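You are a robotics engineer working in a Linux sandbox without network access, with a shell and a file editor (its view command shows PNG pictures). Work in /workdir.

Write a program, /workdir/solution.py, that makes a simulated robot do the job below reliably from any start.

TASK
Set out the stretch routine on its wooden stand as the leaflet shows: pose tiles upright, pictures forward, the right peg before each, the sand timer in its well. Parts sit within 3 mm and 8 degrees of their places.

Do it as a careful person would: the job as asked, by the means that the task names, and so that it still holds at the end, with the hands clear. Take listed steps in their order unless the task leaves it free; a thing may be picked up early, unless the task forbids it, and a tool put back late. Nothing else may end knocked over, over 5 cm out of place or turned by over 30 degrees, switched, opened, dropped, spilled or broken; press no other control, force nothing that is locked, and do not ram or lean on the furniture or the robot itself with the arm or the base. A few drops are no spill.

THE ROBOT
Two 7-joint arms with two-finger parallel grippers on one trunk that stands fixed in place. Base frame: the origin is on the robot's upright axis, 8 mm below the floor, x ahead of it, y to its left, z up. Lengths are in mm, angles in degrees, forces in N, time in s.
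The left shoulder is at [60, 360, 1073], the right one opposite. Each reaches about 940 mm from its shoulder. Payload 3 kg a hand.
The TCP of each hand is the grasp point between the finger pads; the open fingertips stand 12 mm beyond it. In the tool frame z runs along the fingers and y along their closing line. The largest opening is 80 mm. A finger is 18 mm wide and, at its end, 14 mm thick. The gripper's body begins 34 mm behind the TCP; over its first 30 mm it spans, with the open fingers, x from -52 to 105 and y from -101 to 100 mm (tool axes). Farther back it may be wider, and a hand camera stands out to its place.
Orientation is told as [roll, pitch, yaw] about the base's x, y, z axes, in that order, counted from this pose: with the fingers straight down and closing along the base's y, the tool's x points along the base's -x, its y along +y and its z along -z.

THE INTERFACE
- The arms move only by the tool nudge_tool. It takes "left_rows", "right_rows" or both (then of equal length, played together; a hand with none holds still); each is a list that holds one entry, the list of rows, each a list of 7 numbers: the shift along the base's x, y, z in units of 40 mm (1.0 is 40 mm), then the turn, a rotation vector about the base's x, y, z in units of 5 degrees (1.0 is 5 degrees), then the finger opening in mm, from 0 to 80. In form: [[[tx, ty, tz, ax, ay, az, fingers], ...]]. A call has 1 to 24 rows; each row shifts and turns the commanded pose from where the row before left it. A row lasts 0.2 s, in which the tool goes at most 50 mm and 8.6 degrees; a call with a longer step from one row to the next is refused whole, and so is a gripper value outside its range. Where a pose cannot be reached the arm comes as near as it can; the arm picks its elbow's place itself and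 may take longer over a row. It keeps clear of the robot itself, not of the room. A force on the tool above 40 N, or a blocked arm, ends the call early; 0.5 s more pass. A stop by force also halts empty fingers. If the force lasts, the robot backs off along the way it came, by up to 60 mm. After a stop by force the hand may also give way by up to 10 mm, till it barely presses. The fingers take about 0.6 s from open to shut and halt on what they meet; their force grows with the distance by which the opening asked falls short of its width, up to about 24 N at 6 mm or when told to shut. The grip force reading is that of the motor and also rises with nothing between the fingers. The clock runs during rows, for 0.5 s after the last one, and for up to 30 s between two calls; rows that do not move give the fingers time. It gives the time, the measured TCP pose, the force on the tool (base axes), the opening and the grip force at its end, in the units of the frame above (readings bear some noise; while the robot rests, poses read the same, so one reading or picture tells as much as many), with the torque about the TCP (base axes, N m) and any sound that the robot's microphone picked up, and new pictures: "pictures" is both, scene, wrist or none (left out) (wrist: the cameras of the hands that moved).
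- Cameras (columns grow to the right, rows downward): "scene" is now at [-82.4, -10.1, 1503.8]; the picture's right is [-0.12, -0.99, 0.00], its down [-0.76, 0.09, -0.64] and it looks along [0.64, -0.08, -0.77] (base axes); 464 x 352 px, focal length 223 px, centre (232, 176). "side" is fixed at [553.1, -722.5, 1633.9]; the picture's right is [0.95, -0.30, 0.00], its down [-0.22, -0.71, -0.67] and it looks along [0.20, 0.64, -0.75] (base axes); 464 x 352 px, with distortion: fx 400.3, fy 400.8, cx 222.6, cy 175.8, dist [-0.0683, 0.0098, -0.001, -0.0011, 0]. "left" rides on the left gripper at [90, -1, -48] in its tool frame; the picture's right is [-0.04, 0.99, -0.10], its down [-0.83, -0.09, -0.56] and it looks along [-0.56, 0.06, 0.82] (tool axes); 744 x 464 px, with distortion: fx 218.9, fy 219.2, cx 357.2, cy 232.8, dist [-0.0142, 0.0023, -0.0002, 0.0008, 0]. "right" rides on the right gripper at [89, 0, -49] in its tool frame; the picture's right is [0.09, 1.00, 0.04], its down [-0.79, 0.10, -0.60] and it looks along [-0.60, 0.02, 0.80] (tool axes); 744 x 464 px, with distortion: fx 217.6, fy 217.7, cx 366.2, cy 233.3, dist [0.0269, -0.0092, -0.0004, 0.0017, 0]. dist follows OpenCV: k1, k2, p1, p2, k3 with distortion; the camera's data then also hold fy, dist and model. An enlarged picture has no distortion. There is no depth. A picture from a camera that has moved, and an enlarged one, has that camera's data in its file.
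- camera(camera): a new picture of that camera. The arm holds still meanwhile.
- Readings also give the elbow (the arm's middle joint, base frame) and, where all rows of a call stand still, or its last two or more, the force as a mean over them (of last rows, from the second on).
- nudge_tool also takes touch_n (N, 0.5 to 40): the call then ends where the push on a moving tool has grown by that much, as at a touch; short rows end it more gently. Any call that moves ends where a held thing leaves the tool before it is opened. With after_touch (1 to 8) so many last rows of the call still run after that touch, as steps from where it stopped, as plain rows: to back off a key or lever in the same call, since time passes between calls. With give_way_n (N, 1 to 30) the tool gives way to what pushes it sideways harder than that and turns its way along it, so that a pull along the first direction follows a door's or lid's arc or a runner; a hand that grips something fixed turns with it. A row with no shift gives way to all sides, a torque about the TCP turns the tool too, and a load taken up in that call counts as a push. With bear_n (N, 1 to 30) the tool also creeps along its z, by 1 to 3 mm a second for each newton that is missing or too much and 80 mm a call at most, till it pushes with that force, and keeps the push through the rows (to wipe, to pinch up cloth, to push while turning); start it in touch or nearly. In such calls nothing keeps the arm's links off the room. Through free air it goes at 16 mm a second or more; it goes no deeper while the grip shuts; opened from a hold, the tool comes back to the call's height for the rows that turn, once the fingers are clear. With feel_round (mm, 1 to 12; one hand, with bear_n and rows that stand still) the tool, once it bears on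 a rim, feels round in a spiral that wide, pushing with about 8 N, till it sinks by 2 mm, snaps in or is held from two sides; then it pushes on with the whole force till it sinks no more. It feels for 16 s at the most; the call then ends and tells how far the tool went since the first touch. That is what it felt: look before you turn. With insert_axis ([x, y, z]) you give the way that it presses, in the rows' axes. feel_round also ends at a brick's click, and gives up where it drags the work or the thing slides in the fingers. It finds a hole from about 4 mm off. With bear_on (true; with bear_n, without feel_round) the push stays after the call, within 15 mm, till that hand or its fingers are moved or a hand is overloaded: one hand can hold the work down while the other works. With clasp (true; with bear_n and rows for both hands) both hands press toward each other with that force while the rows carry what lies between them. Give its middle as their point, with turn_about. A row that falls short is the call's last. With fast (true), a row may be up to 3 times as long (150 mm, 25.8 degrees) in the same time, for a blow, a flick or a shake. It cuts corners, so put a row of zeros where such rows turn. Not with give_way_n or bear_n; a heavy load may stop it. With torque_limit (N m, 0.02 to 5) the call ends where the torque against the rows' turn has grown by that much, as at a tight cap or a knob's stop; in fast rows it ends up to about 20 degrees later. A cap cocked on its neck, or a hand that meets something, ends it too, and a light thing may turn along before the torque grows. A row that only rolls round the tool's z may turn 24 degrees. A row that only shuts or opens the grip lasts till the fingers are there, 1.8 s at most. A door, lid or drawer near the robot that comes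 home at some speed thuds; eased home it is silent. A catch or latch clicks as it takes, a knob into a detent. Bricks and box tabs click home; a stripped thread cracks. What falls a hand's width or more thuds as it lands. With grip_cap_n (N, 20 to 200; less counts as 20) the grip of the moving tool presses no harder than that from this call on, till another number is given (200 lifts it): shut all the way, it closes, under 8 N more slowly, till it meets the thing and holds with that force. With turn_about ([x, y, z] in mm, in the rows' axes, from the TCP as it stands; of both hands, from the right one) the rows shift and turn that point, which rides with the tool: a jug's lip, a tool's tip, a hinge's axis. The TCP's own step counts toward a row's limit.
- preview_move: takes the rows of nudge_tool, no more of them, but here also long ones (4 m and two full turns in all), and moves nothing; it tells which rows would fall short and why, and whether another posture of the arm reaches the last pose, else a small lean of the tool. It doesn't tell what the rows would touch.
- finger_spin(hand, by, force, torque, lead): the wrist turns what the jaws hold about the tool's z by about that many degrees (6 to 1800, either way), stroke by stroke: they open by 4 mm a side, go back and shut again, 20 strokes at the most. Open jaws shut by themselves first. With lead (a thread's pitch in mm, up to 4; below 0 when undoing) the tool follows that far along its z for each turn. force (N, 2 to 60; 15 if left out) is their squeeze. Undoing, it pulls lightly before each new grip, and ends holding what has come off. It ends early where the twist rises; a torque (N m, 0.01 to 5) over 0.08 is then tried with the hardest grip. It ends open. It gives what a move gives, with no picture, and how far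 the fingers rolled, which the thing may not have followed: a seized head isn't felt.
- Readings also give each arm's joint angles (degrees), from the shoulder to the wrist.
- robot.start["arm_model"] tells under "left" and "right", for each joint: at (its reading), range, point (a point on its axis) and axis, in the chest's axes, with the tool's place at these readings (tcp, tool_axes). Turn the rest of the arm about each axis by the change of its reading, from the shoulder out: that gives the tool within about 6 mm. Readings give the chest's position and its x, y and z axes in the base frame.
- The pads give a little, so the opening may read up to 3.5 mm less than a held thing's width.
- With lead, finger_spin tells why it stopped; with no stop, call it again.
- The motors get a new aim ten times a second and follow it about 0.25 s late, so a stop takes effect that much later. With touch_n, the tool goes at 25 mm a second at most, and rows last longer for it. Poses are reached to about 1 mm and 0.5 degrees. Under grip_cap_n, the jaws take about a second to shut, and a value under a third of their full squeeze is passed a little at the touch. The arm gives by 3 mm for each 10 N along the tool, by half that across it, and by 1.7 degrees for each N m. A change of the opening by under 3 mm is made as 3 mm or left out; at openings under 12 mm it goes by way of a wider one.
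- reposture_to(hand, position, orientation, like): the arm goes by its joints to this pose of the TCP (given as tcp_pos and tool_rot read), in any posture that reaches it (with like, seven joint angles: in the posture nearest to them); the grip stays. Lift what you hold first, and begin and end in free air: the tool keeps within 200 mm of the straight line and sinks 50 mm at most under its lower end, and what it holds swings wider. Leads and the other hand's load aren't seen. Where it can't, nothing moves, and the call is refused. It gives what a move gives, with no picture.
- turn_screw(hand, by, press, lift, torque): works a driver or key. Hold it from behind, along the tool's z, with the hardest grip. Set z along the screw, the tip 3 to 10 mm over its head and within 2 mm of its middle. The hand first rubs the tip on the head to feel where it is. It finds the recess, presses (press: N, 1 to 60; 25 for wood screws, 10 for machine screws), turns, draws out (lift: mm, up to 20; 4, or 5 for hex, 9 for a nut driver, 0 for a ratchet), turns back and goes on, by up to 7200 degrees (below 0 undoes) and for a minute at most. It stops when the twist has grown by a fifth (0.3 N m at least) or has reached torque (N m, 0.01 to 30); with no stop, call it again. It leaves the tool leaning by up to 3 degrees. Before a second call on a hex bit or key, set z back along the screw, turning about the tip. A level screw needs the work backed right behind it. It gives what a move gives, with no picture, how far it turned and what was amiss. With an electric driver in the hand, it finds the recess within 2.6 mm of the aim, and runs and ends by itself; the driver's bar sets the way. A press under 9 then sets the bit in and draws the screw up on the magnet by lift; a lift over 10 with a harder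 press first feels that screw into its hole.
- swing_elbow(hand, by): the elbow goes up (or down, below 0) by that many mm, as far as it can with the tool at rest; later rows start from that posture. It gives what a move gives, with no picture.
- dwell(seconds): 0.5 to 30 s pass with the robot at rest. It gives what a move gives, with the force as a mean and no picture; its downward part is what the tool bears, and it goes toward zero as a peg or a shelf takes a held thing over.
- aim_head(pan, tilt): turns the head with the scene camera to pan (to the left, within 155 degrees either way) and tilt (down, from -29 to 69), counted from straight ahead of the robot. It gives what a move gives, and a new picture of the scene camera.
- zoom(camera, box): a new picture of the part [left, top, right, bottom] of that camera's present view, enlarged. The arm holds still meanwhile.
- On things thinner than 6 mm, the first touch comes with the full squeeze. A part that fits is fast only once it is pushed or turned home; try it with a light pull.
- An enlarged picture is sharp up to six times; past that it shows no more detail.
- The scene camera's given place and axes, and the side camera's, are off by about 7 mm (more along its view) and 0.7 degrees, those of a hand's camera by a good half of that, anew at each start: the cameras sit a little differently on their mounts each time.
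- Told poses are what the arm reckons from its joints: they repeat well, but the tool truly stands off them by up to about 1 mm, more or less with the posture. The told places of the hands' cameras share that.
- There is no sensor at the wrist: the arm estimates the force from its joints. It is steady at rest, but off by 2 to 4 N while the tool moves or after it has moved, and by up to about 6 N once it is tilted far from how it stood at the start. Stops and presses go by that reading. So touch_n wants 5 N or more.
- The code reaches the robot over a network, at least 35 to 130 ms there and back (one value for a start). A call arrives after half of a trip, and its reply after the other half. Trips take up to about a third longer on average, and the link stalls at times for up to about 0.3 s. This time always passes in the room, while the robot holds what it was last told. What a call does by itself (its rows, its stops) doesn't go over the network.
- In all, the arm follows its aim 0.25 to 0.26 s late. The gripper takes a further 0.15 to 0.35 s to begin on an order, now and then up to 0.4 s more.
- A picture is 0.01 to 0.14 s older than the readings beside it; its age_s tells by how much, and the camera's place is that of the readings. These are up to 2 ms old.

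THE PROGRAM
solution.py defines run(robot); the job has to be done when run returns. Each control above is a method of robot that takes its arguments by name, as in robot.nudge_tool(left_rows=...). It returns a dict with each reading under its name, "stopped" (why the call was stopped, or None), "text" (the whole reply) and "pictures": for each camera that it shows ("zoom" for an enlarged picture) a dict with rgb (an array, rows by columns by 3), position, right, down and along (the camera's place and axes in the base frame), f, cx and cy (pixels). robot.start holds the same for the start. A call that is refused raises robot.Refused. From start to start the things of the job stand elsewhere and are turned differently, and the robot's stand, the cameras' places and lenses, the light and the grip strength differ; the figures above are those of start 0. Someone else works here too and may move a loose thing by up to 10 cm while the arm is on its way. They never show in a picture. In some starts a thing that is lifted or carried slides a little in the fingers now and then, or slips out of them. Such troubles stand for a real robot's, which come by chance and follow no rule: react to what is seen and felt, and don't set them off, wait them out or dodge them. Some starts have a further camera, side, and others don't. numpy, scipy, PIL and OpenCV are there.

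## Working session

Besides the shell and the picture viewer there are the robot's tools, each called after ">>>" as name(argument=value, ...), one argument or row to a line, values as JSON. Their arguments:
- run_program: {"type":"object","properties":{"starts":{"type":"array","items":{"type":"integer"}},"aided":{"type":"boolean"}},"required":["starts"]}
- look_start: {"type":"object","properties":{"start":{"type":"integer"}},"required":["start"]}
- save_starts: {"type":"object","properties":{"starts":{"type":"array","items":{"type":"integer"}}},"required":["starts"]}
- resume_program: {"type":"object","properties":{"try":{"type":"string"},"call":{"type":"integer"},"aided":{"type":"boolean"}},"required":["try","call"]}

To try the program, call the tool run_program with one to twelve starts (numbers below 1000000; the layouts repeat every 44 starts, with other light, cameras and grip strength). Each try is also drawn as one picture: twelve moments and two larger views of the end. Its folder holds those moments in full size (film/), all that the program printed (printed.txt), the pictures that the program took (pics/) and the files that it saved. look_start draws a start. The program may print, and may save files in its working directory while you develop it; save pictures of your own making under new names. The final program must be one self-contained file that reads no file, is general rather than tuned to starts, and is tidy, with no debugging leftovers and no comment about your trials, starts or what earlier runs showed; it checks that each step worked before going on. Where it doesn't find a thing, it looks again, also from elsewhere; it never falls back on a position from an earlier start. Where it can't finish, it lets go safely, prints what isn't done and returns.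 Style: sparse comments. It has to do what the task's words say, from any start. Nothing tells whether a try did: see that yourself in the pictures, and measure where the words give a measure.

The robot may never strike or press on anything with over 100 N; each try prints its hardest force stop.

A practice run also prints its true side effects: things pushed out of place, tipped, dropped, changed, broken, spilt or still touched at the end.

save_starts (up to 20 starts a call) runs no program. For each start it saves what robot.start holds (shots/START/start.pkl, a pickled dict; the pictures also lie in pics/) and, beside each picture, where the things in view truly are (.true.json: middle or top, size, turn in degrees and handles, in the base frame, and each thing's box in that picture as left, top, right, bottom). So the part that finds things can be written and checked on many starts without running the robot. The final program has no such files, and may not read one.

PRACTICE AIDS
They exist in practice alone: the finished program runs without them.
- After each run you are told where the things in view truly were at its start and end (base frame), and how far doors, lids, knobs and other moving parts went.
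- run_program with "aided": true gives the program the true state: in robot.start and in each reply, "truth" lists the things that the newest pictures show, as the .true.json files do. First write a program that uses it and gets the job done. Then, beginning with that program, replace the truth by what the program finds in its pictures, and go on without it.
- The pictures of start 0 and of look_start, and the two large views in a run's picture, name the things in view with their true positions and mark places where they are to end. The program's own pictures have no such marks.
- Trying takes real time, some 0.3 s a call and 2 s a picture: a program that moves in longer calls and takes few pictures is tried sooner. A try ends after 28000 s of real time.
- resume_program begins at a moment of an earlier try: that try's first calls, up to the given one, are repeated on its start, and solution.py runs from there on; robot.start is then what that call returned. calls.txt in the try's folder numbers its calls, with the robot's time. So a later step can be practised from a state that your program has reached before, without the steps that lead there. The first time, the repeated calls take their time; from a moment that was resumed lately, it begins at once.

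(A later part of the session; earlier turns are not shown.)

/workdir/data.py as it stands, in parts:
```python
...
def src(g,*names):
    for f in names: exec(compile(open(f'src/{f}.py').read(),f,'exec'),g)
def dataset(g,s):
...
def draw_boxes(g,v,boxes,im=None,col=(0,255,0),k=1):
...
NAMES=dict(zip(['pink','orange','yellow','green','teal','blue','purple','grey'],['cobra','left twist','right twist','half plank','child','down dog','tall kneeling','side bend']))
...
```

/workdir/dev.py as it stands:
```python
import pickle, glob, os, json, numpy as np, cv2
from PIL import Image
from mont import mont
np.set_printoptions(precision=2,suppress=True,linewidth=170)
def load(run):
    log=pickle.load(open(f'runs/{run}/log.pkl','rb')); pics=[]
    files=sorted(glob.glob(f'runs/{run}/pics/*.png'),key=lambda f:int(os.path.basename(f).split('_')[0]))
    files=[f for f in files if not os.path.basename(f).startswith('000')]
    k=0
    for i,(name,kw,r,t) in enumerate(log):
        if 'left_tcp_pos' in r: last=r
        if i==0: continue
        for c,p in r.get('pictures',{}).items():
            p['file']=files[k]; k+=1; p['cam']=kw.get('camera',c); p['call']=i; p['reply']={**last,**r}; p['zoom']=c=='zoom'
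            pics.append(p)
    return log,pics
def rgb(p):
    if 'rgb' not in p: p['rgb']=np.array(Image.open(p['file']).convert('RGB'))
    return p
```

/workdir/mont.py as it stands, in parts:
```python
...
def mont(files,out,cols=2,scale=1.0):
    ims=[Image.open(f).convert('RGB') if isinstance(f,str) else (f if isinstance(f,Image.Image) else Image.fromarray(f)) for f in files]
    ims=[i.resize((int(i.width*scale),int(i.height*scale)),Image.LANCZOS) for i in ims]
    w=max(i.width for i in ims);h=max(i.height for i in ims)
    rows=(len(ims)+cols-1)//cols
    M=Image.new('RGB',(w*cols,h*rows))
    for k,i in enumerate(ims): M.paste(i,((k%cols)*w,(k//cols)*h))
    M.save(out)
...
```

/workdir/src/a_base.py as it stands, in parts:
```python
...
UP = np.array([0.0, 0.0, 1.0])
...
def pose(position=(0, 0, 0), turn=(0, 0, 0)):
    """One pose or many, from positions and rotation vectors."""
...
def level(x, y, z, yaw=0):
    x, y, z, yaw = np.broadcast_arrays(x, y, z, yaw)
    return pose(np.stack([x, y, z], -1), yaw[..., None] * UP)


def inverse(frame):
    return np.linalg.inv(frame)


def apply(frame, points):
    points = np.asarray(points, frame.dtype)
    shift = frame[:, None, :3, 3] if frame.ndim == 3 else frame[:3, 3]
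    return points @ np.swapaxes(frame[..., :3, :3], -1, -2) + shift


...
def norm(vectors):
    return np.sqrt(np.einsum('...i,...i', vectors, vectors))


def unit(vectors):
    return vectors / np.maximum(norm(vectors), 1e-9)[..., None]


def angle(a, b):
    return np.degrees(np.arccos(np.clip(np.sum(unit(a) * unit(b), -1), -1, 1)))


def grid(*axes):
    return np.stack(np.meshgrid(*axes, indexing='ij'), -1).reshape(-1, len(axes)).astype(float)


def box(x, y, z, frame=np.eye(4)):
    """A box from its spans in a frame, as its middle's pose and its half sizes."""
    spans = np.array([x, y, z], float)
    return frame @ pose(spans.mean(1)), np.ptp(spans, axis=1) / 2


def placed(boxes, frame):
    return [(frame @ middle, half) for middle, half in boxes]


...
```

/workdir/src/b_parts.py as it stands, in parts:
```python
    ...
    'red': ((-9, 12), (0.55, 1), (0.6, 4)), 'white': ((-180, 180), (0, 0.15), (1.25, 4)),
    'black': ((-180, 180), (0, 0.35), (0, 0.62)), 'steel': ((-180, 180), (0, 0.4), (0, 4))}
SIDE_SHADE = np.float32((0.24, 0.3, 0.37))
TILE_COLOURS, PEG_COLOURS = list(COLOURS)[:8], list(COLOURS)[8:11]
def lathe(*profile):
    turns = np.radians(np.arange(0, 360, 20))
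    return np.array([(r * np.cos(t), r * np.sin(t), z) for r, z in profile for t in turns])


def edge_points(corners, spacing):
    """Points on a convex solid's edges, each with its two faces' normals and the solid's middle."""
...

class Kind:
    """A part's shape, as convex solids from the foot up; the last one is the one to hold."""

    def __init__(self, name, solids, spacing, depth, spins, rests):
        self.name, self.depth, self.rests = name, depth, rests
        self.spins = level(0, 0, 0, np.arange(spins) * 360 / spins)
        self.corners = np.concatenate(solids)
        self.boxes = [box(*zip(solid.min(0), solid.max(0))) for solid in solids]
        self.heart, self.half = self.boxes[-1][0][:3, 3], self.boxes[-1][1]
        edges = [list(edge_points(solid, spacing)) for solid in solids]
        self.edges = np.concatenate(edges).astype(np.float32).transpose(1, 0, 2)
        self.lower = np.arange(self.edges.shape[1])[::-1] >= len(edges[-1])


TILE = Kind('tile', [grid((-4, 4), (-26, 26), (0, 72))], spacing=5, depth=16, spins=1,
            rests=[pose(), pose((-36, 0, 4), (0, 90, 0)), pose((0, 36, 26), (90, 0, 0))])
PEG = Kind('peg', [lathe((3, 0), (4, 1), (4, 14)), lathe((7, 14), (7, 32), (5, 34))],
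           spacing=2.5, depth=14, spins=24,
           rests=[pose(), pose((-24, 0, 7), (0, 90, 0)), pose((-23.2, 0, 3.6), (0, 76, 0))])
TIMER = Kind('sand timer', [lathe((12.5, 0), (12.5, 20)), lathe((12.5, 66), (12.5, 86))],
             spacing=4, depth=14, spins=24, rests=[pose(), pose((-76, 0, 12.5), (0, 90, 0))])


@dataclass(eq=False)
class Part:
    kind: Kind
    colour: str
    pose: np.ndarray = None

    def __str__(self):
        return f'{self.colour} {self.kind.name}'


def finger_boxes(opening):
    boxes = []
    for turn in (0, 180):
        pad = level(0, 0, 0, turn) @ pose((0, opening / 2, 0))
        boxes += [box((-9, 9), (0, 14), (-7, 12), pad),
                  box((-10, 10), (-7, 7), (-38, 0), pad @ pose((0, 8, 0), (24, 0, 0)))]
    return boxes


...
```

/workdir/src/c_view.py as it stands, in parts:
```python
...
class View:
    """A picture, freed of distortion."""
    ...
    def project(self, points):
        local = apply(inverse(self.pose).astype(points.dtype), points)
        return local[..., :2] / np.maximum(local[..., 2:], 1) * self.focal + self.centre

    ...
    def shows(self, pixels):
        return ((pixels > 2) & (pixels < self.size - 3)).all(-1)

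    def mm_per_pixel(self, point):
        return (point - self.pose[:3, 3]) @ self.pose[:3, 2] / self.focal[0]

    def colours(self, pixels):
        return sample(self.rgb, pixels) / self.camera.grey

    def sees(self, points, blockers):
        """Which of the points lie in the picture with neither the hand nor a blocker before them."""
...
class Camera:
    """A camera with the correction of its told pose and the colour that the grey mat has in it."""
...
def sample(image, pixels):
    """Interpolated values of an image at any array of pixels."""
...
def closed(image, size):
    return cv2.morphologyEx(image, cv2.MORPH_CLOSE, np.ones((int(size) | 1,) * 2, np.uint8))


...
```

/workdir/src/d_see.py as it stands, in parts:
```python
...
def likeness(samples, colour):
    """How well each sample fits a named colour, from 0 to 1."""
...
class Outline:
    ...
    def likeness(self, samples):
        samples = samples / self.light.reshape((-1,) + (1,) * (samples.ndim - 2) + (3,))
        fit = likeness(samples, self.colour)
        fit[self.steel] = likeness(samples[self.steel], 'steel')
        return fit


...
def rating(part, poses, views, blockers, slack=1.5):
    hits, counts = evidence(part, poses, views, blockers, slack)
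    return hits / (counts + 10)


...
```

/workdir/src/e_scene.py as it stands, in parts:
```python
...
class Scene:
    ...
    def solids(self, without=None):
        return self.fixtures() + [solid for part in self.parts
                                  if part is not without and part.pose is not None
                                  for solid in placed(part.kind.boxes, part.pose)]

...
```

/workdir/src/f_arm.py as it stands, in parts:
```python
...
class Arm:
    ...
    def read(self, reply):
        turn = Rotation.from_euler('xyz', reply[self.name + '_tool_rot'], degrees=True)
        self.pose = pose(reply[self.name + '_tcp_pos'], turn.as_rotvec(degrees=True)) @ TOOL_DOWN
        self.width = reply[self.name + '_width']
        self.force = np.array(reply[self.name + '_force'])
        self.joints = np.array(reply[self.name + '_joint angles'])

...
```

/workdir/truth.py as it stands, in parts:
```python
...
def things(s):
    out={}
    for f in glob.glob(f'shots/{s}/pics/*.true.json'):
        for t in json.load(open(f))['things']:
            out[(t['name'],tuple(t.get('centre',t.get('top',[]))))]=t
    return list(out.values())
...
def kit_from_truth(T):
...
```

View /workdir/tmp/a.png

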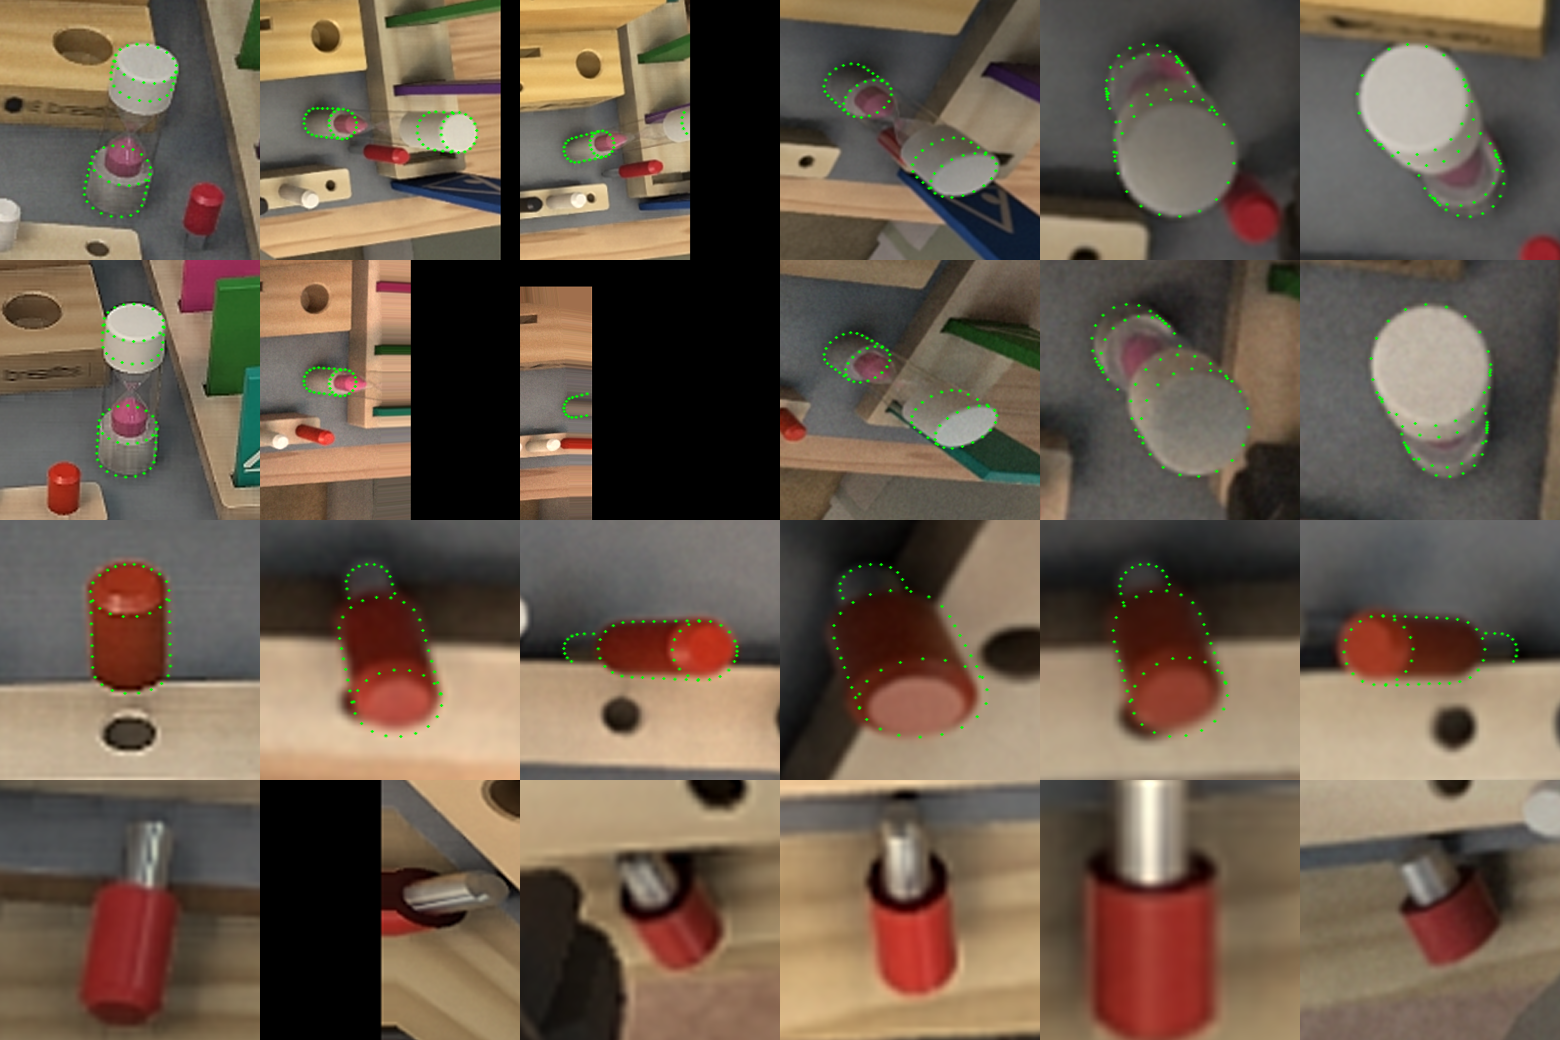

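```bash
cd /workdir && cat > tmp/t_clut.py <<'EOF'
import sys; sys.path.insert(0,'.')
from data import *
src(globals(),'a_base','b_parts','c_view','d_see','e_scene')
ims=[]
for s in range(10):
    log,V,S,M=dataset(globals(),s)
    for a,b,ys in ((9,10,np.arange(450,270,-1.)),(15,16,np.arange(-270,-450,-1.))):
        xs=np.arange(230,-70,-1.); zs=np.arange(-6,160,2); C=[];I=[]
        for z in zs:
            P=apply(S,grid(xs,ys,[z])); g=[]; ok=True
            for v in (V[a],V[b]):
                px=v.project(P); c=sample(v.rgb,px).reshape(len(xs),len(ys),3); ok=ok&v.shows(px).reshape(len(xs),len(ys))
                if v is V[a]: I.append(c)
                c=c.mean(-1); c=c-cv2.GaussianBlur(c,(0,0),3); g.append(c)
            f=lambda x:cv2.GaussianBlur(x,(0,0),5)
            C.append(ok*f(g[0]*g[1])/np.sqrt(f(g[0]**2)*f(g[1]**2)+1))
        C=np.array(C); C=np.where((C>.72)&(C>=np.roll(C,1,0))&(C>=np.roll(C,-1,0)),zs[:,None,None],-20).max(0)
        H=cv2.applyColorMap(((C+20)*1.5).clip(0,255).astype(np.uint8),cv2.COLORMAP_TURBO)[...,::-1].copy()
        cv2.line(H,(0,230-118),(180,230-118),(255,255,255)); c=int(np.argmin(abs(abs(ys)-356))); cv2.line(H,(c,0),(c,300),(255,255,255))
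        m=C[:,abs(ys)>320]; m=m[m>30]
        cv2.putText(H,f'{s}: {np.bincount(m).argmax() if len(m) else 0}',(5,290),0,.6,(255,255,255),2)
        ims+=[H,I[40].astype(np.uint8)]
mont(ims,'tmp/a.png',12,.85)
EOF
python tmp/t_clut.py
```

```text
(no output)
```

View /workdir/tmp/a.png

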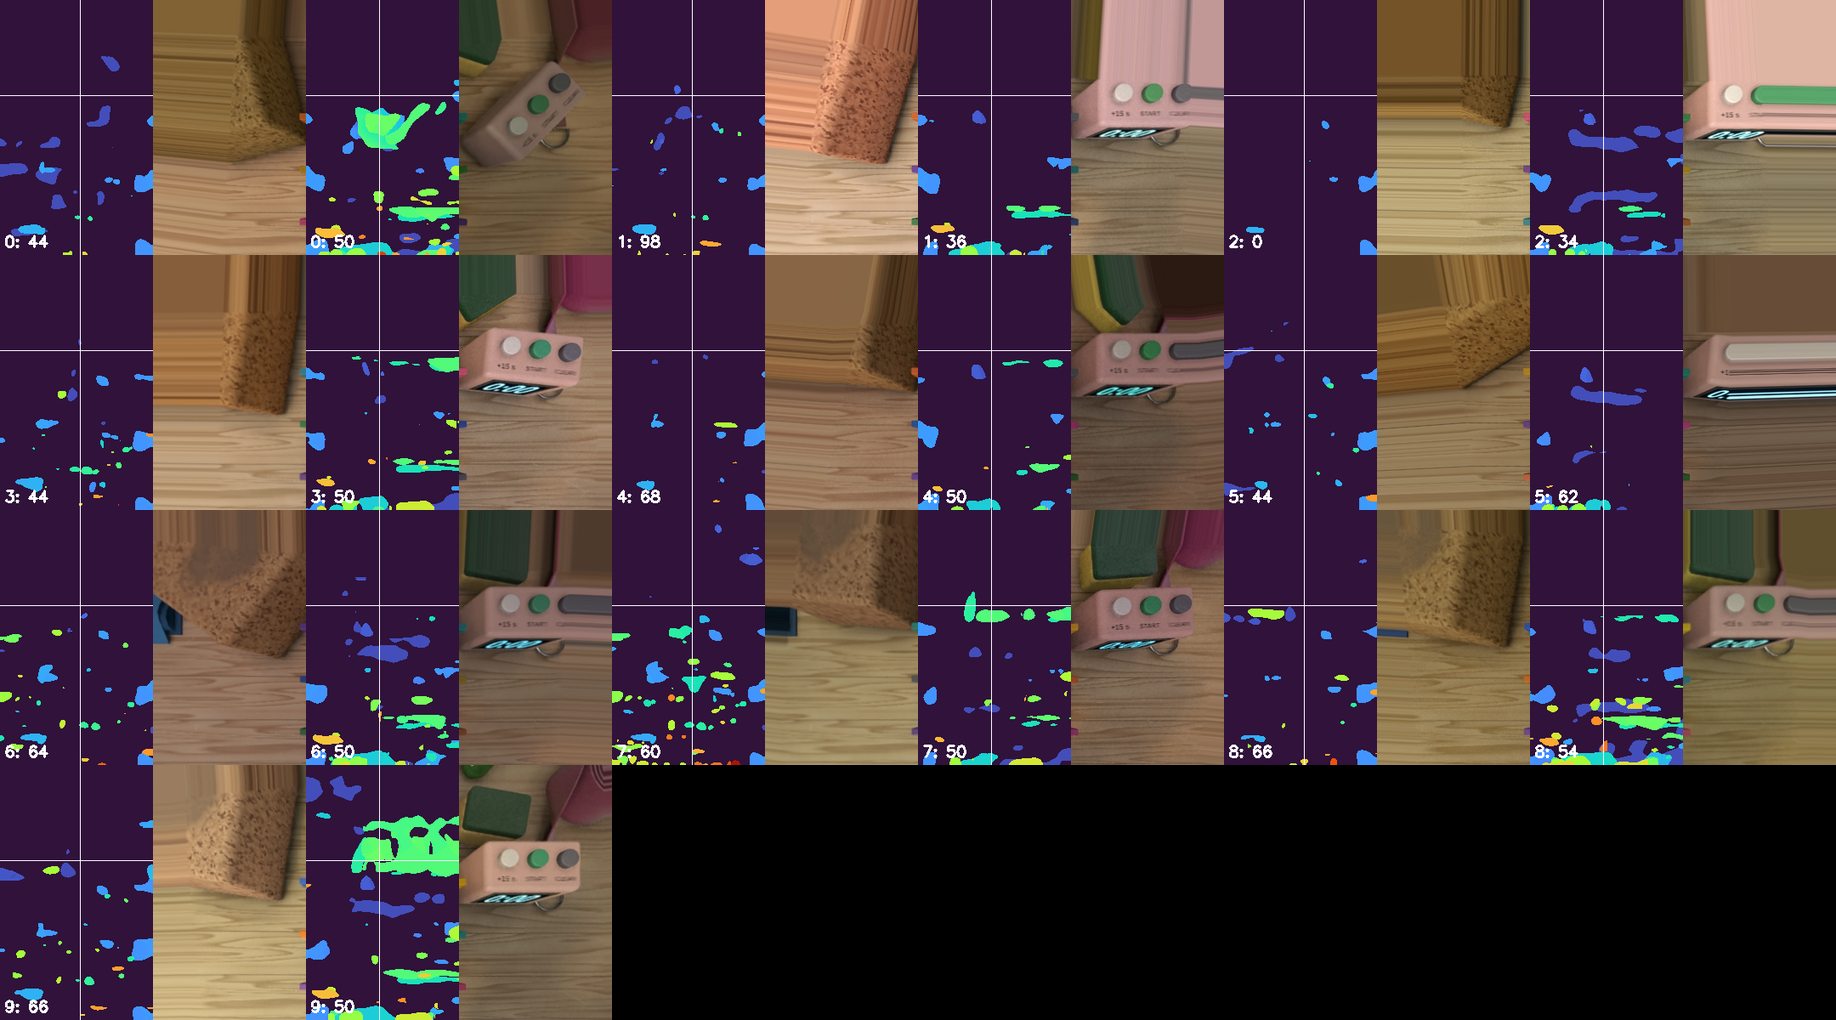

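```bash
cd /workdir && cat > tmp/t_clut.py <<'EOF'
import sys; sys.path.insert(0,'.')
from data import *
from truth import things
src(globals(),'a_base','b_parts','c_view','d_see','e_scene')
ims=[]
for s in range(20):
    if s<10:
        log,V,S,M=dataset(globals(),s); v=V[0]
    else:
        v=View(pickle.load(open(f'shots/{s}/start.pkl','rb'))['pictures']['scene'],Camera(None,'scene'))
        q,z,*_=kit_from_truth(things(s)); S=level(*q[:2],z,np.degrees(q[2]))
    im=draw_boxes(globals(),v,placed([box((0,240),(305,520),(72,73)),box((240,241),(-520,520),(0,1)),box((0,240),(-520,-305),(56,57))],S),k=2)
    c=(v.project(apply(S,np.array([150.,0,50])))*2).astype(int)
    ims.append(np.pad(im,((300,300),(300,300),(0,0)))[c[1]+300-125:c[1]+300+105,c[0]+300-290:c[0]+300+290])
mont(ims,'tmp/a.png',4,.85)
EOF
python tmp/t_clut.py
```

```text
(no output)
```

View /workdir/tmp/a.png

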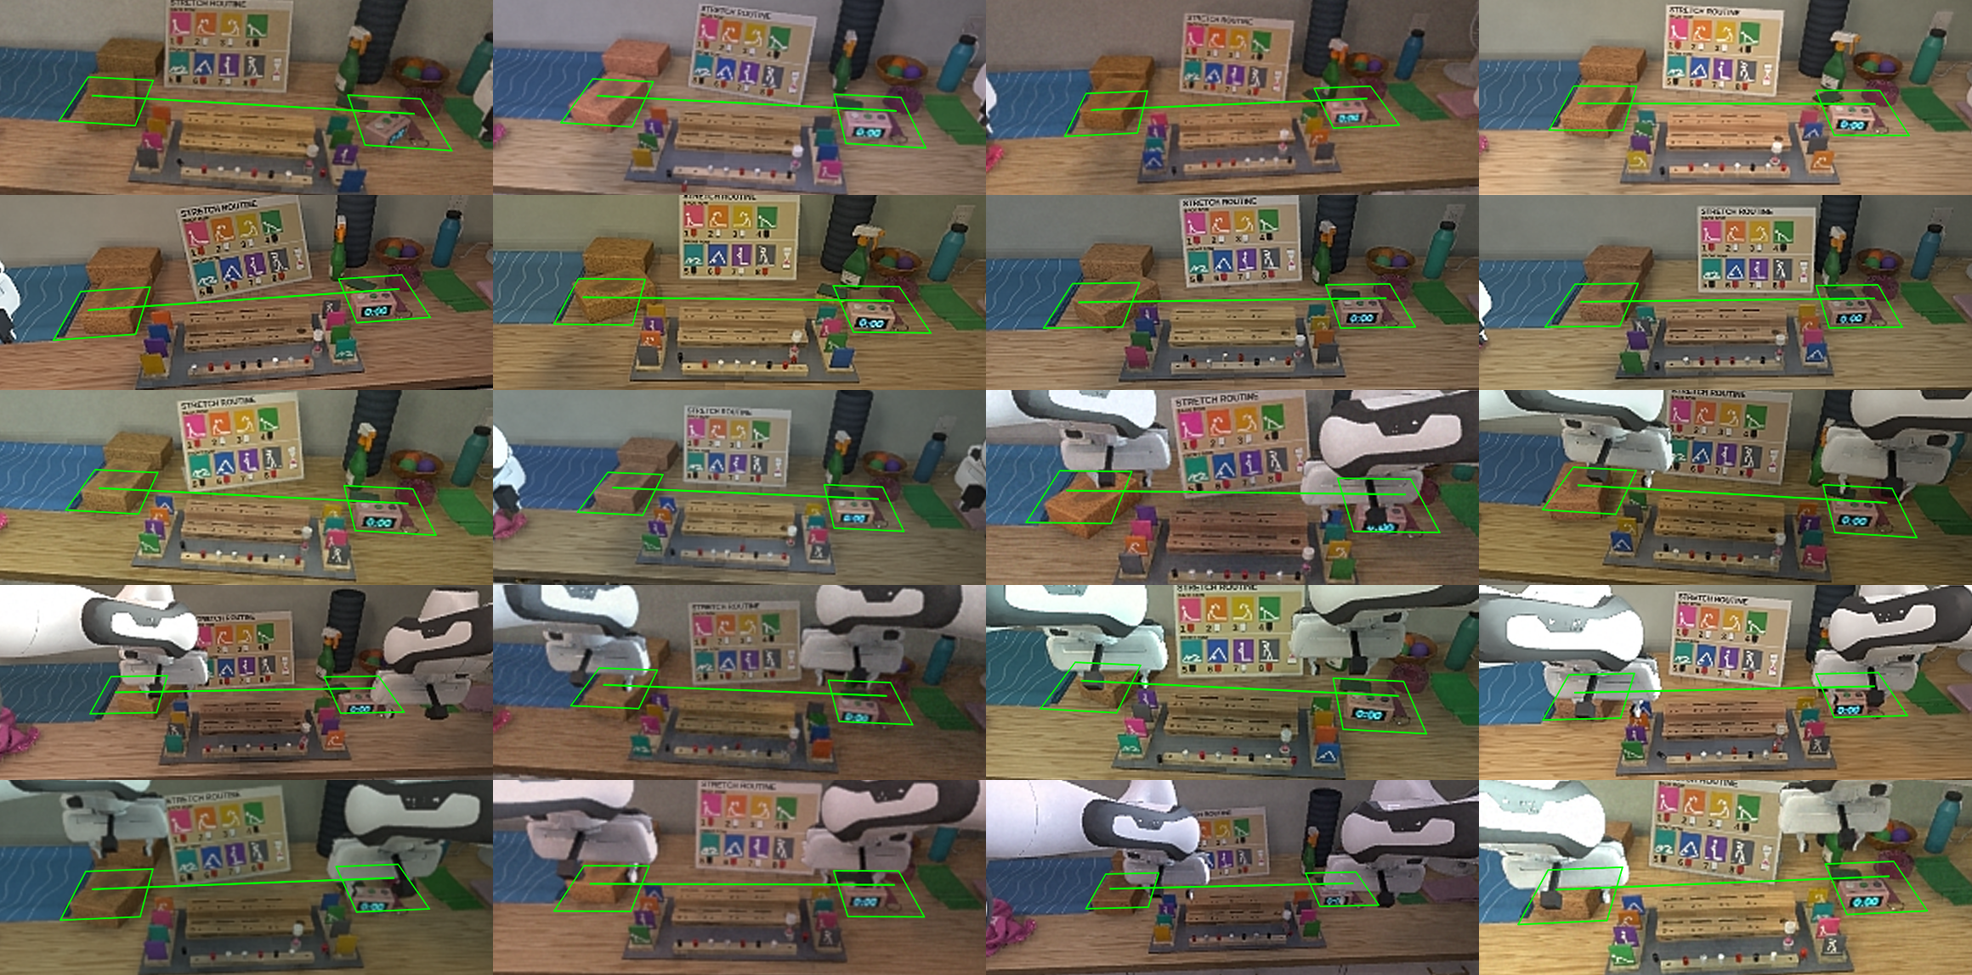

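```bash
cd /workdir && cat > tmp/t_j.py <<'EOF'
import sys; sys.path.insert(0,'.')
from data import *
src(globals(),'a_base','b_parts','c_view','d_see','e_scene')
for s in (9,8):
    log,V,S,M=dataset(globals(),s)
    if s==9: print({k:log[0][2]['arm_model'][k]['range'] for k in('left','right')})
    for v in V[5:]:
        n=v.pic['cam']; r=v.pic['reply']; T=v.tool; sh=np.array([60,360 if n=='left' else -360,1073])
        a=T[:3,2]; w=T[:3,3]-207*a-sh; f=w
        for k in range(3):
            W=w-88*unit(f-(f@a)*a); d=norm(W); u=W/d
            b=np.arccos(np.clip((393**2+d*d-327**2)/(2*393*d),-1,1)); f=u*np.cos(b)-unit(UP-u[2]*u)*np.sin(b)
            if k==0: f0=f
        ft=f0@T[:3,:3]; el=np.array(r[n+'_elbow'])-sh; el=unit(el-(el@u)*u)
        print(s,n,np.array(r[n+'_joint angles']).round(),'j6',angle(f0,a).round(),'j7',np.degrees(np.arctan2(ft[1],-ft[0])).round(),'d',round(d),'swivel',np.degrees(np.arcsin(el@unit(np.cross(UP,u)))).round())
EOF
python tmp/t_j.py
```

```text
{'left': [[-164.0, 164.0], [-99.0, 99.0], [-164.0, 164.0], [6.0, 174.0], [-164.0, 164.0], [-33.0, 179.0], [-209.0, 119.0]], 'right': [[-164.0, 164.0], [-99.0, 99.0], [-164.0, 164.0], [6.0, 174.0], [-164.0, 164.0], [-33.0, 179.0], [-209.0, 119.0]]}
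9 left [27. 30. -1. 99. -8. 38. 28.] j6 50.0 j7 -27.0 d 583 swivel -0.0
9 left [ 14.  18.   9. 120. -31.  20. -45.] j6 30.0 j7 54.0 d 488 swivel 4.0
9 left [  -0.   25.   32.  109.  -26.   43. -138.] j6 52.0 j7 150.0 d 538 swivel 15.0
9 left [  26.   26.    0.  109. -113.   20.  -52.] j6 24.0 j7 46.0 d 506 swivel -0.0
9 left [  14.   10.    1.  131.  -62.    8. -108.] j6 16.0 j7 118.0 d 415 swivel 3.0
9 left [ 11.  -4.  -4. 149. -82.   2. -96.] j6 10.0 j7 102.0 d 296 swivel 3.0
9 right [40. 38. -8. 84. -6. 46. 41.] j6 58.0 j7 43.0 d 632 swivel 5.0
9 right [ 31.  23.   0. 111. -31.  29. -30.] j6 39.0 j7 -35.0 d 532 swivel -1.0
9 right [  16.   32.   24.   96.  -26.   50. -124.] j6 59.0 j7 -135.0 d 592 swivel -14.0
9 right [ 41.  32.  -7. 101. -89.  28. -63.] j6 34.0 j7 -66.0 d 556 swivel 3.0
9 right [ 26.  10.  -4. 131. -62.  16. -96.] j6 23.0 j7 -102.0 d 423 swivel -1.0
9 right [ 25.  -8.  -6. 151. -76.  13. -86.] j6 20.0 j7 -89.0 d 301 swivel -2.0
8 left [ 33.  55. -12.  60.   6.  52.  19.] j6 64.0 j7 -23.0 d 690 swivel -11.0
8 left [ 22.  50.   2.  70. -14.  37. -64.] j6 48.0 j7 67.0 d 668 swivel 3.0
8 left [  16.   54.   21.   60.  -24.   60. -149.] j6 70.0 j7 158.0 d 689 swivel 20.0
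8 left [  33.   59.  -15.   65.  -53.    9. -105.] j6 20.0 j7 109.0 d 671 swivel -8.0
8 left [  12.   38.    9.   93.  -40.   18. -135.] j6 27.0 j7 148.0 d 596 swivel 9.0
8 left [   9.   22.    4.  119.  -48.    6. -128.] j6 14.0 j7 143.0 d 482 swivel 4.0
8 right [28. 53. -7. 60. -3. 54. 32.] j6 66.0 j7 33.0 d 690 swivel 6.0
8 right [ 18.  44.   4.  79. -24.  37. -46.] j6 47.0 j7 -52.0 d 645 swivel -4.0
8 right [  12.   55.   24.   59.  -28.   63. -137.] j6 72.0 j7 -146.0 d 690 swivel -23.0
8 right [ 29.  54.  -8.  70. -70.  21. -88.] j6 29.0 j7 -94.0 d 658 swivel 4.0
8 right [   7.   29.    7.  106.  -50.   18. -117.] j6 25.0 j7 -129.0 d 545 swivel -6.0
8 right [   8.   13.   -0.  129.  -64.    9. -104.] j6 16.0 j7 -113.0 d 426 swivel -2.0
```

```bash
cd /workdir && cat > src/d_leaflet.py <<'EOF'


# ---------------------------------------------------------------- the leaflet

# Places on the leaflet are counted in columns and rows of its pictures.
CELLS = grid(range(2), range(4))[:, ::-1]
PEG_ICON = grid(np.linspace(-0.05, 0.05, 5), np.linspace(0.38, 0.46, 5))


def colour_patches(view, middle):
    """The middles and colours of the boxy patches that are as large as a leaflet's picture."""
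    samples = cv2.GaussianBlur(view.rgb, (0, 0), 1) / view.camera.grey / (1 - SIDE_SHADE / 3)
    fits = np.array([likeness(samples, colour) for colour in TILE_COLOURS])
    for index, colour in enumerate(TILE_COLOURS):
        mask = ((fits.argmax(0) == index) & (fits[index] > 0.4)).astype(np.uint8)
        mask = closed(mask, 9 / view.mm_per_pixel(middle))
        mask = 1 - closed(1 - mask, 9 / view.mm_per_pixel(middle))
        for contour in cv2.findContours(mask, cv2.RETR_LIST, cv2.CHAIN_APPROX_SIMPLE)[0]:
            centre, sides, _ = cv2.minAreaRect(contour)
            short, long = np.sort(sides) * view.mm_per_pixel(middle)
            if 35 < short and long < 100 and cv2.contourArea(contour) > 0.65 * np.prod(sides):
                yield centre, colour


def read_leaflet(view, middle):
    """The colours of the eight tiles and of their pegs, in the leaflet's order, or None."""
    patches = sorted(colour_patches(view, middle))
    centres = np.float32([centre for centre, _ in patches])
    for four in itertools.combinations(centres, 4):
        corners = [corner for pair in (four[:2], four[2:])
                   for corner in sorted(pair, key=lambda centre: centre[1])]
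        warp = cv2.getPerspectiveTransform(np.float32(CELLS[[0, 4, 3, 7]]), np.array(corners))
        misses = norm(cv2.perspectiveTransform(CELLS[:, None], warp) - centres)
        tiles = [patches[index][1] for index in misses.argmin(1)]
        if len(set(tiles)) < 8 or misses.min(1).max() * view.mm_per_pixel(middle) > 8:
            continue
        icons = view.colours(cv2.perspectiveTransform(CELLS[:, None] + PEG_ICON, warp))
        fits = np.array([likeness(icons, colour).mean(1) for colour in PEG_COLOURS])
        view.warp, view.fits, view.miss = warp, fits, misses.min(1).max()
        if fits.max(0).min() > 0.3:
            return tiles, [PEG_COLOURS[index] for index in fits.argmax(0)]
    return None
EOF
cat > tmp/t_leaf.py <<'EOF'
import sys; sys.path.insert(0,'.')
from data import *
src(globals(),'a_base','b_parts','c_view','d_see','d_leaflet')
ims=[];faces={}
for s in range(10):
    log,V,S,M=dataset(globals(),s); v=V[4]; mid=apply(S,(350,0,130))
    r=read_leaflet(v,mid); print(s,len(list(colour_patches(v,mid))),r and (''.join(c[0] for c in r[0]),''.join(c[0] for c in r[1]),v.fits.max(0).min().round(2),v.miss.round(1)))
    if not r: print(list(colour_patches(v,mid)))
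    if r and s<3:
        g=grid(np.arange(-.5,1.6,.01),np.arange(-.6,4.4,.0155))[:,::-1]
        im=sample(v.rgb,cv2.perspectiveTransform(g[:,None].copy(),v.warp)).reshape(210,-1,3).astype(np.uint8)
        for p in (CELLS[:,None]+PEG_ICON[[0,4,20,24]]).reshape(-1,2): im[int((p[1]+.5)/.01),int((p[0]+.6)/.0155)]=(0,255,0)
        ims.append(im)
    for t in log[0][2]['truth']:
        if 'tile' in t['name'] and t['yaw']<0:
            P=level(*t['centre'],t['yaw']+90)@pose((0,0,-36)); L=(inverse(S)@P)[:3,3]
            if L[0]<faces.get(t['name'],(999,))[0]:
                v=V[2 if L[1]>0 else 3]; g=grid(np.arange(72,0,-.4),np.arange(26,-26,-.4),[-4])[:,::-1]
                faces[t['name']]=(L[0],sample(v.rgb,v.project(apply(P,g))).reshape(180,130,3).astype(np.uint8))
mont(ims,'tmp/a.png',3); mont([f[1] for f in faces.values()],'tmp/b.png',8); mont(['tmp/a.png','tmp/b.png'],'tmp/a.png',1,1.3)
EOF
python tmp/t_leaf.py
```

```text
0 9 ('poygtbpg', 'rwwbbrwr', np.float32(1.0), np.float64(0.9))
1 9 ('poygtbpg', 'rwwbbrwr', np.float32(1.0), np.float64(0.2))
2 9 None
[((197.42059326171875, 126.03235626220703), 'orange'), ((258.7574157714844, 130.92575073242188), 'yellow'), ((448.0, 334.5), 'green'), ((450.0, 286.0), 'green'), ((321.4801940917969, 136.19801330566406), 'green'), ((130.01036071777344, 217.37586975097656), 'teal'), ((188.98361206054688, 223.18035888671875), 'blue'), ((249.35247802734375, 229.1229705810547), 'purple'), ((310.7835693359375, 235.05616760253906), 'grey')]
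3 8 ('poygtbpg', 'rwwbbrwr', np.float32(1.0), np.float64(0.1))
4 7 None
[((126.05767822265625, 140.78848266601562), 'pink'), ((190.94232177734375, 130.71151733398438), 'orange'), ((253.5697784423828, 120.7056655883789), 'yellow'), ((314.14599609375, 111.32716369628906), 'green'), ((148.28846740722656, 241.9423065185547), 'teal'), ((211.3654022216797, 230.32691955566406), 'blue'), ((272.62939453125, 219.16848754882812), 'purple')]
5 7 None
[((112.0, 104.5), 'pink'), ((172.49998474121094, 104.99998474121094), 'orange'), ((233.08851623535156, 106.07843780517578), 'yellow'), ((294.0, 107.5), 'green'), ((112.0, 200.0), 'teal'), ((171.5, 200.5), 'blue'), ((231.0, 201.5), 'purple')]
6 8 None
[((204.6497344970703, 114.59645080566406), 'orange'), ((266.0, 112.0), 'yellow'), ((326.9722595214844, 109.83447265625), 'green'), ((445.0, 336.5), 'teal'), ((150.16152954101562, 215.42259216308594), 'teal'), ((211.34738159179688, 212.21018981933594), 'blue'), ((271.8907775878906, 209.0338592529297), 'purple'), ((331.7085876464844, 205.9627227783203), 'grey')]
7 8 None
[((261.9999694824219, 133.5), 'orange'), ((445.0, 338.0), 'yellow'), ((325.0, 134.0), 'yellow'), ((388.0, 134.0), 'green'), ((199.49998474121094, 231.5), 'teal'), ((261.5, 232.0), 'blue'), ((323.9999694824219, 232.5), 'purple'), ((386.0, 233.0), 'grey')]
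8 8 None
[((148.6219482421875, 128.09756469726562), 'orange'), ((211.3514862060547, 122.01485443115234), 'yellow'), ((272.5205078125, 116.22541809082031), 'green'), ((97.77644348144531, 236.34983825683594), 'teal'), ((15.0, 332.0), 'blue'), ((160.56825256347656, 229.08021545410156), 'blue'), ((222.1219482421875, 222.09756469726562), 'purple'), ((282.1574401855469, 215.03514099121094), 'grey')]
9 8 None
[((159.5, 122.0), 'orange'), ((221.3050079345703, 122.67937469482422), 'yellow'), ((283.7279052734375, 128.03033447265625), 'green'), ((96.06222534179688, 215.88418579101562), 'teal'), ((19.0, 335.0), 'blue'), ((156.5, 219.0), 'blue'), ((216.94912719726562, 222.06903076171875), 'purple'), ((278.2527770996094, 225.197509765625), 'grey')]
```

View /workdir/tmp/a.png

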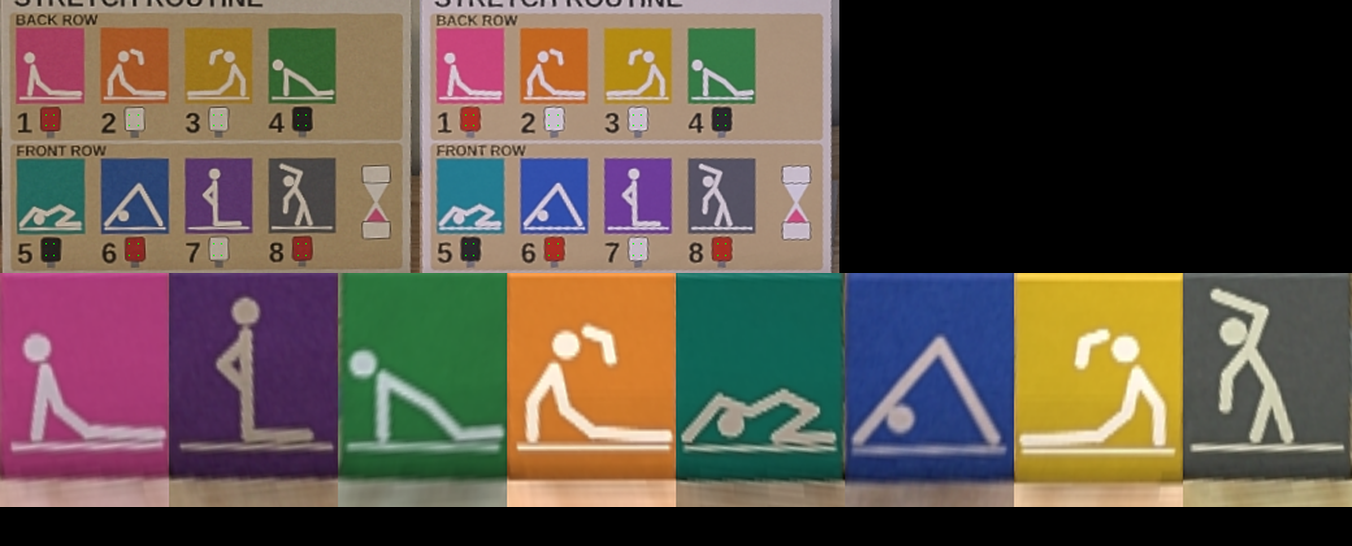

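```bash
cd /workdir && cat > src/d_leaflet.py <<'EOF'


# ---------------------------------------------------------------- the leaflet

# Places on the leaflet are counted in columns and rows of its pictures.
CELLS = grid(range(2), range(4))[:, None, ::-1]
PEG_ICON = grid(np.linspace(-0.05, 0.05, 5), np.linspace(0.38, 0.46, 5))
TILE_FACE = grid([-4], np.arange(-23, 24, 2), np.arange(18, 69, 2))
CELL_FACE = (TILE_FACE[:, 1:] - (0, 44)) / (-64, -96.5)


def colour_patches(view, middle):
    """The middles of the patches that have a tile's colour and the size of a leaflet's picture."""
    samples = cv2.GaussianBlur(view.rgb, (0, 0), 1) / view.camera.grey / (1 - SIDE_SHADE / 3)
    fits = np.array([likeness(samples, colour) for colour in TILE_COLOURS])
    scale = view.mm_per_pixel(middle)
    for index, fit in enumerate(fits):
        mask = closed(((fits.argmax(0) == index) & (fit > 0.4)).astype(np.uint8), 14 / scale)
        mask = 1 - closed(1 - mask, 9 / scale)
        for contour in cv2.findContours(mask, cv2.RETR_LIST, cv2.CHAIN_APPROX_SIMPLE)[0]:
            centre, sides, _ = cv2.minAreaRect(contour)
            if (35 < min(sides) * scale and max(sides) * scale < 110
                    and cv2.contourArea(contour) > 0.5 * np.prod(sides)):
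                yield centre


def whiteness(samples):
    """How much whiter each sample of a face is than that face's own colour, from 0 to 1."""
    ground = np.percentile(samples, 35, axis=0)
    return ((samples.min(-1) - ground.min()) / (0.5 * ground.max() + 0.05)).clip(0, 1)


def read_leaflet(view, middle):
    """The tile's colour, its figure and the peg's colour for each of the places, or None."""
    centres = np.float32(sorted(colour_patches(view, middle)))
    best, routine = 0.4, None
    for four, columns in itertools.product(itertools.combinations(centres, 4),
                                           itertools.combinations(range(4), 2)):
        corners = [corner for pair in (four[:2], four[2:])
                   for corner in sorted(pair, key=lambda centre: centre[1])]
        warp = cv2.getPerspectiveTransform(np.float32(grid(columns, (0, 1))), np.array(corners))
        misses = norm(cv2.perspectiveTransform(CELLS, warp) - centres).min(1)
        if np.sum(misses * view.mm_per_pixel(middle) < 8) < 6:
            continue
        faces, icons = (view.colours(cv2.perspectiveTransform(CELLS + spots, warp))
                        / (1 - SIDE_SHADE / 3) for spots in (CELL_FACE, PEG_ICON))
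        tile_fits = np.array([likeness(faces, colour).mean(1) for colour in TILE_COLOURS]).T
        peg_fits = np.array([likeness(icons, colour).mean(1) for colour in PEG_COLOURS]).T
        places, tiles = linear_sum_assignment(-tile_fits)
        score = tile_fits[places, tiles].mean() * peg_fits.max(1).mean()
        if score > best:
            best, routine = score, [(TILE_COLOURS[tile], whiteness(face), PEG_COLOURS[peg])
                                    for tile, face, peg in zip(tiles, faces, peg_fits.argmax(1))]
    return routine


def right_way_round(part, guess, views, blockers):
    """Of the poses that give the same outline, the one that the picture or the sand agrees with."""
    if part.kind is PEG:
        return guess
    middle = pose(part.kind.corners.mean(0))
    turns = pose(turn=[(0, 0, 0), (180, 0, 0), (0, 0, 180), (0, 180, 0)])
    poses = guess @ middle @ turns @ inverse(middle)
    scores = 0.02 * poses[:, 2, 2] + (0.08, 0, 0, 0)
    for index, frame in enumerate(poses):
        points = apply(frame, TILE_FACE if part.kind is TILE else SAND)
        votes, weights = 0, 0
        for view in views:
            seen = view.sees(points, blockers)
            if part.kind is TIMER:
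                seen &= view.sees(points, placed(TIMER.boxes, frame))
                weight = seen.mean()
                vote = np.sum(likeness(view.colours(view.project(points[seen])), 'sand') - 0.3)
                vote /= max(seen.sum(), 1)
            else:
                frontal = unit(frame[:3, 3] - view.pose[:3, 3]) @ frame[:3, 0]
                if frontal < 0.15 or seen.mean() < 0.2:
                    continue
                spread = np.cov(part.figure[seen], whiteness(view.colours(view.project(points[seen]))))
                weight = frontal * seen.mean() * spread[0, 0] / part.figure.var()
                vote = spread[0, 1] / np.sqrt((spread[0, 0] + 0.005) * (spread[1, 1] + 0.005)) - 0.3
            votes, weights = votes + weight * vote, weights + weight
        scores[index] += votes / (weights + 0.15)
    part.scores = scores
    return poses[scores.argmax()]
EOF
python - <<'EOF'
s=open('src/b_parts.py').read()
s=s.replace("""'steel': ((-180, 180), (0, 0.4), (0, 4))}""","""'steel': ((-180, 180), (0, 0.4), (0, 4)),
    'sand': ((-40, 8), (0.22, 0.7), (0.5, 4)), 'wood': ((20, 55), (0.17, 0.45), (1.05, 4))}""")
i,j=s.index('class Kind'),s.index('def finger_boxes')
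s=s[:i]+'''class Kind:
    """A shape, as convex solids from the foot up, with the ways that it can rest on a top."""

    def __init__(self, name, solids, spacing, spins=1, lying=()):
        self.name, self.rests = name, [pose(), *lying]
        self.spins = level(0, 0, 0, np.arange(spins) * 360 / spins)
        self.corners = np.concatenate(solids)
        self.boxes = [box(*zip(solid.min(0), solid.max(0))) for solid in solids]
        self.heart, self.half = self.boxes[-1][0][:3, 3], self.boxes[-1][1]
        edges = [list(edge_points(solid, spacing)) for solid in solids]
        self.edges = np.concatenate(edges).astype(np.float32).transpose(1, 0, 2)
        self.lower = np.arange(self.edges.shape[1])[::-1] >= len(edges[-1])


TILE = Kind('tile', [grid((-4, 4), (-26, 26), (0, 72))], spacing=5,
            lying=[pose((-36, 0, 4), (0, 90, 0)), pose((36, 0, 4), (0, -90, 0)),
                   pose((0, 36, 26), (90, 0, 0))])
PEG = Kind('peg', [lathe((3, 0), (4, 1), (4, 14)), lathe((7, 14), (7, 32), (5, 34))],
           spacing=2.5, spins=24, lying=[pose((-24, 0, 7), (0, 90, 0)), pose((0, 0, 34), (180, 0, 0))])
TIMER = Kind('sand timer', [lathe((12.5, 0), (12.5, 20)), lathe((12.5, 60), (12.5, 79), (11.5, 80))],
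             spacing=4, spins=24, lying=[pose((-70, 0, 12.5), (0, 90, 0))])
SAND = grid((-2, 2), (-2, 2), (24, 27, 30))
STAND = Kind('stand', [grid((-10, 54), (-185, 185), (0, 24)), grid((54, 118), (-185, 185), (0, 52))],
             spacing=20)
RACK = Kind('rack', [grid((-108, 108), (-35, 35), (0, 15))], spacing=8)
STRIP = Kind('strip', [grid((-13, 13), (-164, 164), (0, 18))], spacing=6)


@dataclass(eq=False)
class Part:
    kind: Kind
    colour: str
    pose: np.ndarray = None
    figure: np.ndarray = None

    def __str__(self):
        return f'{self.colour} {self.kind.name}'


'''+s[j:]
open('src/b_parts.py','w').write(s)
EOF
cat > tmp/t_leaf.py <<'EOF'
import sys; sys.path.insert(0,'.')
from data import *
from scipy.optimize import minimize
src(globals(),'a_base','b_parts','c_view','d_see','d_leaflet','e_scene')
inv={v:k for k,v in NAMES.items()}
for s in range(10):
    log,V,S,M=dataset(globals(),s); v=V[4]; mid=apply(S,(350,0,130))
    r=read_leaflet(v,mid); fig={c:f for c,f,_ in r}
    parts=[Part(TILE,inv[t['name'][:-10]],level(*t['centre'],t['yaw']+90)@pose((0,0,-36)),fig[inv[t['name'][:-10]]]) for t in log[0][2]['truth'] if 'tile' in t['name']]
    pegs=[Part(PEG,'red',level(*t['centre'])@pose((0,0,-17))) for t in log[0][2]['truth'] if 'peg' in t['name']]
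    sc=Scene(S,parts+pegs); views=[V[i] for i in (2,3,7,9,10,13,15,16)]; m=[]
    for p in parts:
        right_way_round(p,p.pose,views,sc.solids(p)); m.append(p.scores[0]-.08-p.scores[1:].max())
    print(s,''.join(c[0][0] for c in r),''.join(c[2][0] for c in r),np.array(m))
    if s<5:
      for name,d in (('left rack',(108,35,15)),('right rack',(108,35,15)),('strip',(13,164,18))):
        B=[b for p in sc.parts for b in placed(p.kind.boxes,p.pose)]+placed(STAND.boxes,S)
        def f(q):
            a,b,c=np.add(d,q[:3]); p=Part(Kind('t',[grid((-a,a),(-b,b),(0,c))],6),'wood',sc.frames[name]@level(q[3],q[4],0,q[5]/2))
            return -rating(p,p.pose[None],views,B,.6)[0]
        r=minimize(f,np.zeros(6),method='Nelder-Mead',options=dict(maxfev=200,initial_simplex=np.r_[np.zeros((1,6)),np.eye(6)*2]-.5))
        print('    ',name,r.x,r.fun.round(2))
EOF
python tmp/t_leaf.py
```

```text
0 poygtbpg rwwbbrwr [0.45 0.04 0.04 0.04 0.04 0.4  0.67 0.45]
     left rack [ 1.05  0.   -3.18 -0.48  0.77 -0.17] -0.64
     right rack [ 2.02 -0.22 -3.47  0.24 -1.13 -0.33] -0.56
     strip [-0.01  0.56 -0.94 -0.17 -0.03 -0.06] -0.77
1 poygtbpg rwwbbrwr [0.68 0.04 0.72 0.41 0.04 0.41 0.48 0.04]
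     left rack [ 1.72 -0.26 -3.22 -0.11  0.4  -0.16] -0.63
     right rack [ 1.92 -0.15 -3.18 -0.1  -0.58 -0.6 ] -0.47
     strip [-0.03  0.41 -0.94 -0.01  0.33 -0.14] -0.78
2 poygtbpg rwwbbrwr [0.37 0.46 0.04 0.36 0.41 0.51 0.32 0.26]
     left rack [ 1.49 -0.07 -3.03 -0.05  0.61  0.23] -0.56
     right rack [ 1.52 -0.4  -2.55 -0.55 -0.37 -0.13] -0.51
     strip [-0.08  0.64 -0.51  0.06  0.02 -0.11] -0.73
3 poygtbpg rwwbbrwr [0.04 0.67 0.61 0.4  0.34 0.47 0.52 0.43]
     left rack [ 1.99 -0.18 -3.39  0.16  0.05 -0.55] -0.62
     right rack [ 1.86  0.25 -3.02  0.13 -0.93 -0.16] -0.64
     strip [ 0.13  0.51 -0.92 -0.01  0.26 -0.04] -0.77
4 poygtbpg rwwbbrwr [0.04 0.04 0.45 0.41 0.26 0.04 0.09 0.29]
     left rack [ 1.11 -0.07 -2.41 -0.43  0.05 -0.12] -0.56
     right rack [ 1.59 -0.14 -2.91 -1.   -0.36 -0.21] -0.6
     strip [ 0.03  0.39 -0.82 -0.43 -0.19 -0.  ] -0.75
5 poygtbpg rwwbbrwr [0.31 0.51 0.04 0.61 0.47 0.5  0.38 0.34]
6 poygtbpg rwwbbrwr [0.55 0.37 0.49 0.47 0.45 0.04 0.37 0.19]
7 poygtbpg rwwbbrwr [0.03 0.45 0.04 0.68 0.47 0.55 0.44 0.49]
8 poygtbpg rwwbbrwr [0.53 0.44 0.49 0.34 0.43 0.46 0.58 0.44]
9 poygtbpg rwwbbrwr [0.57 0.52 0.54 0.46 0.54 0.5  0.7  0.54]
```

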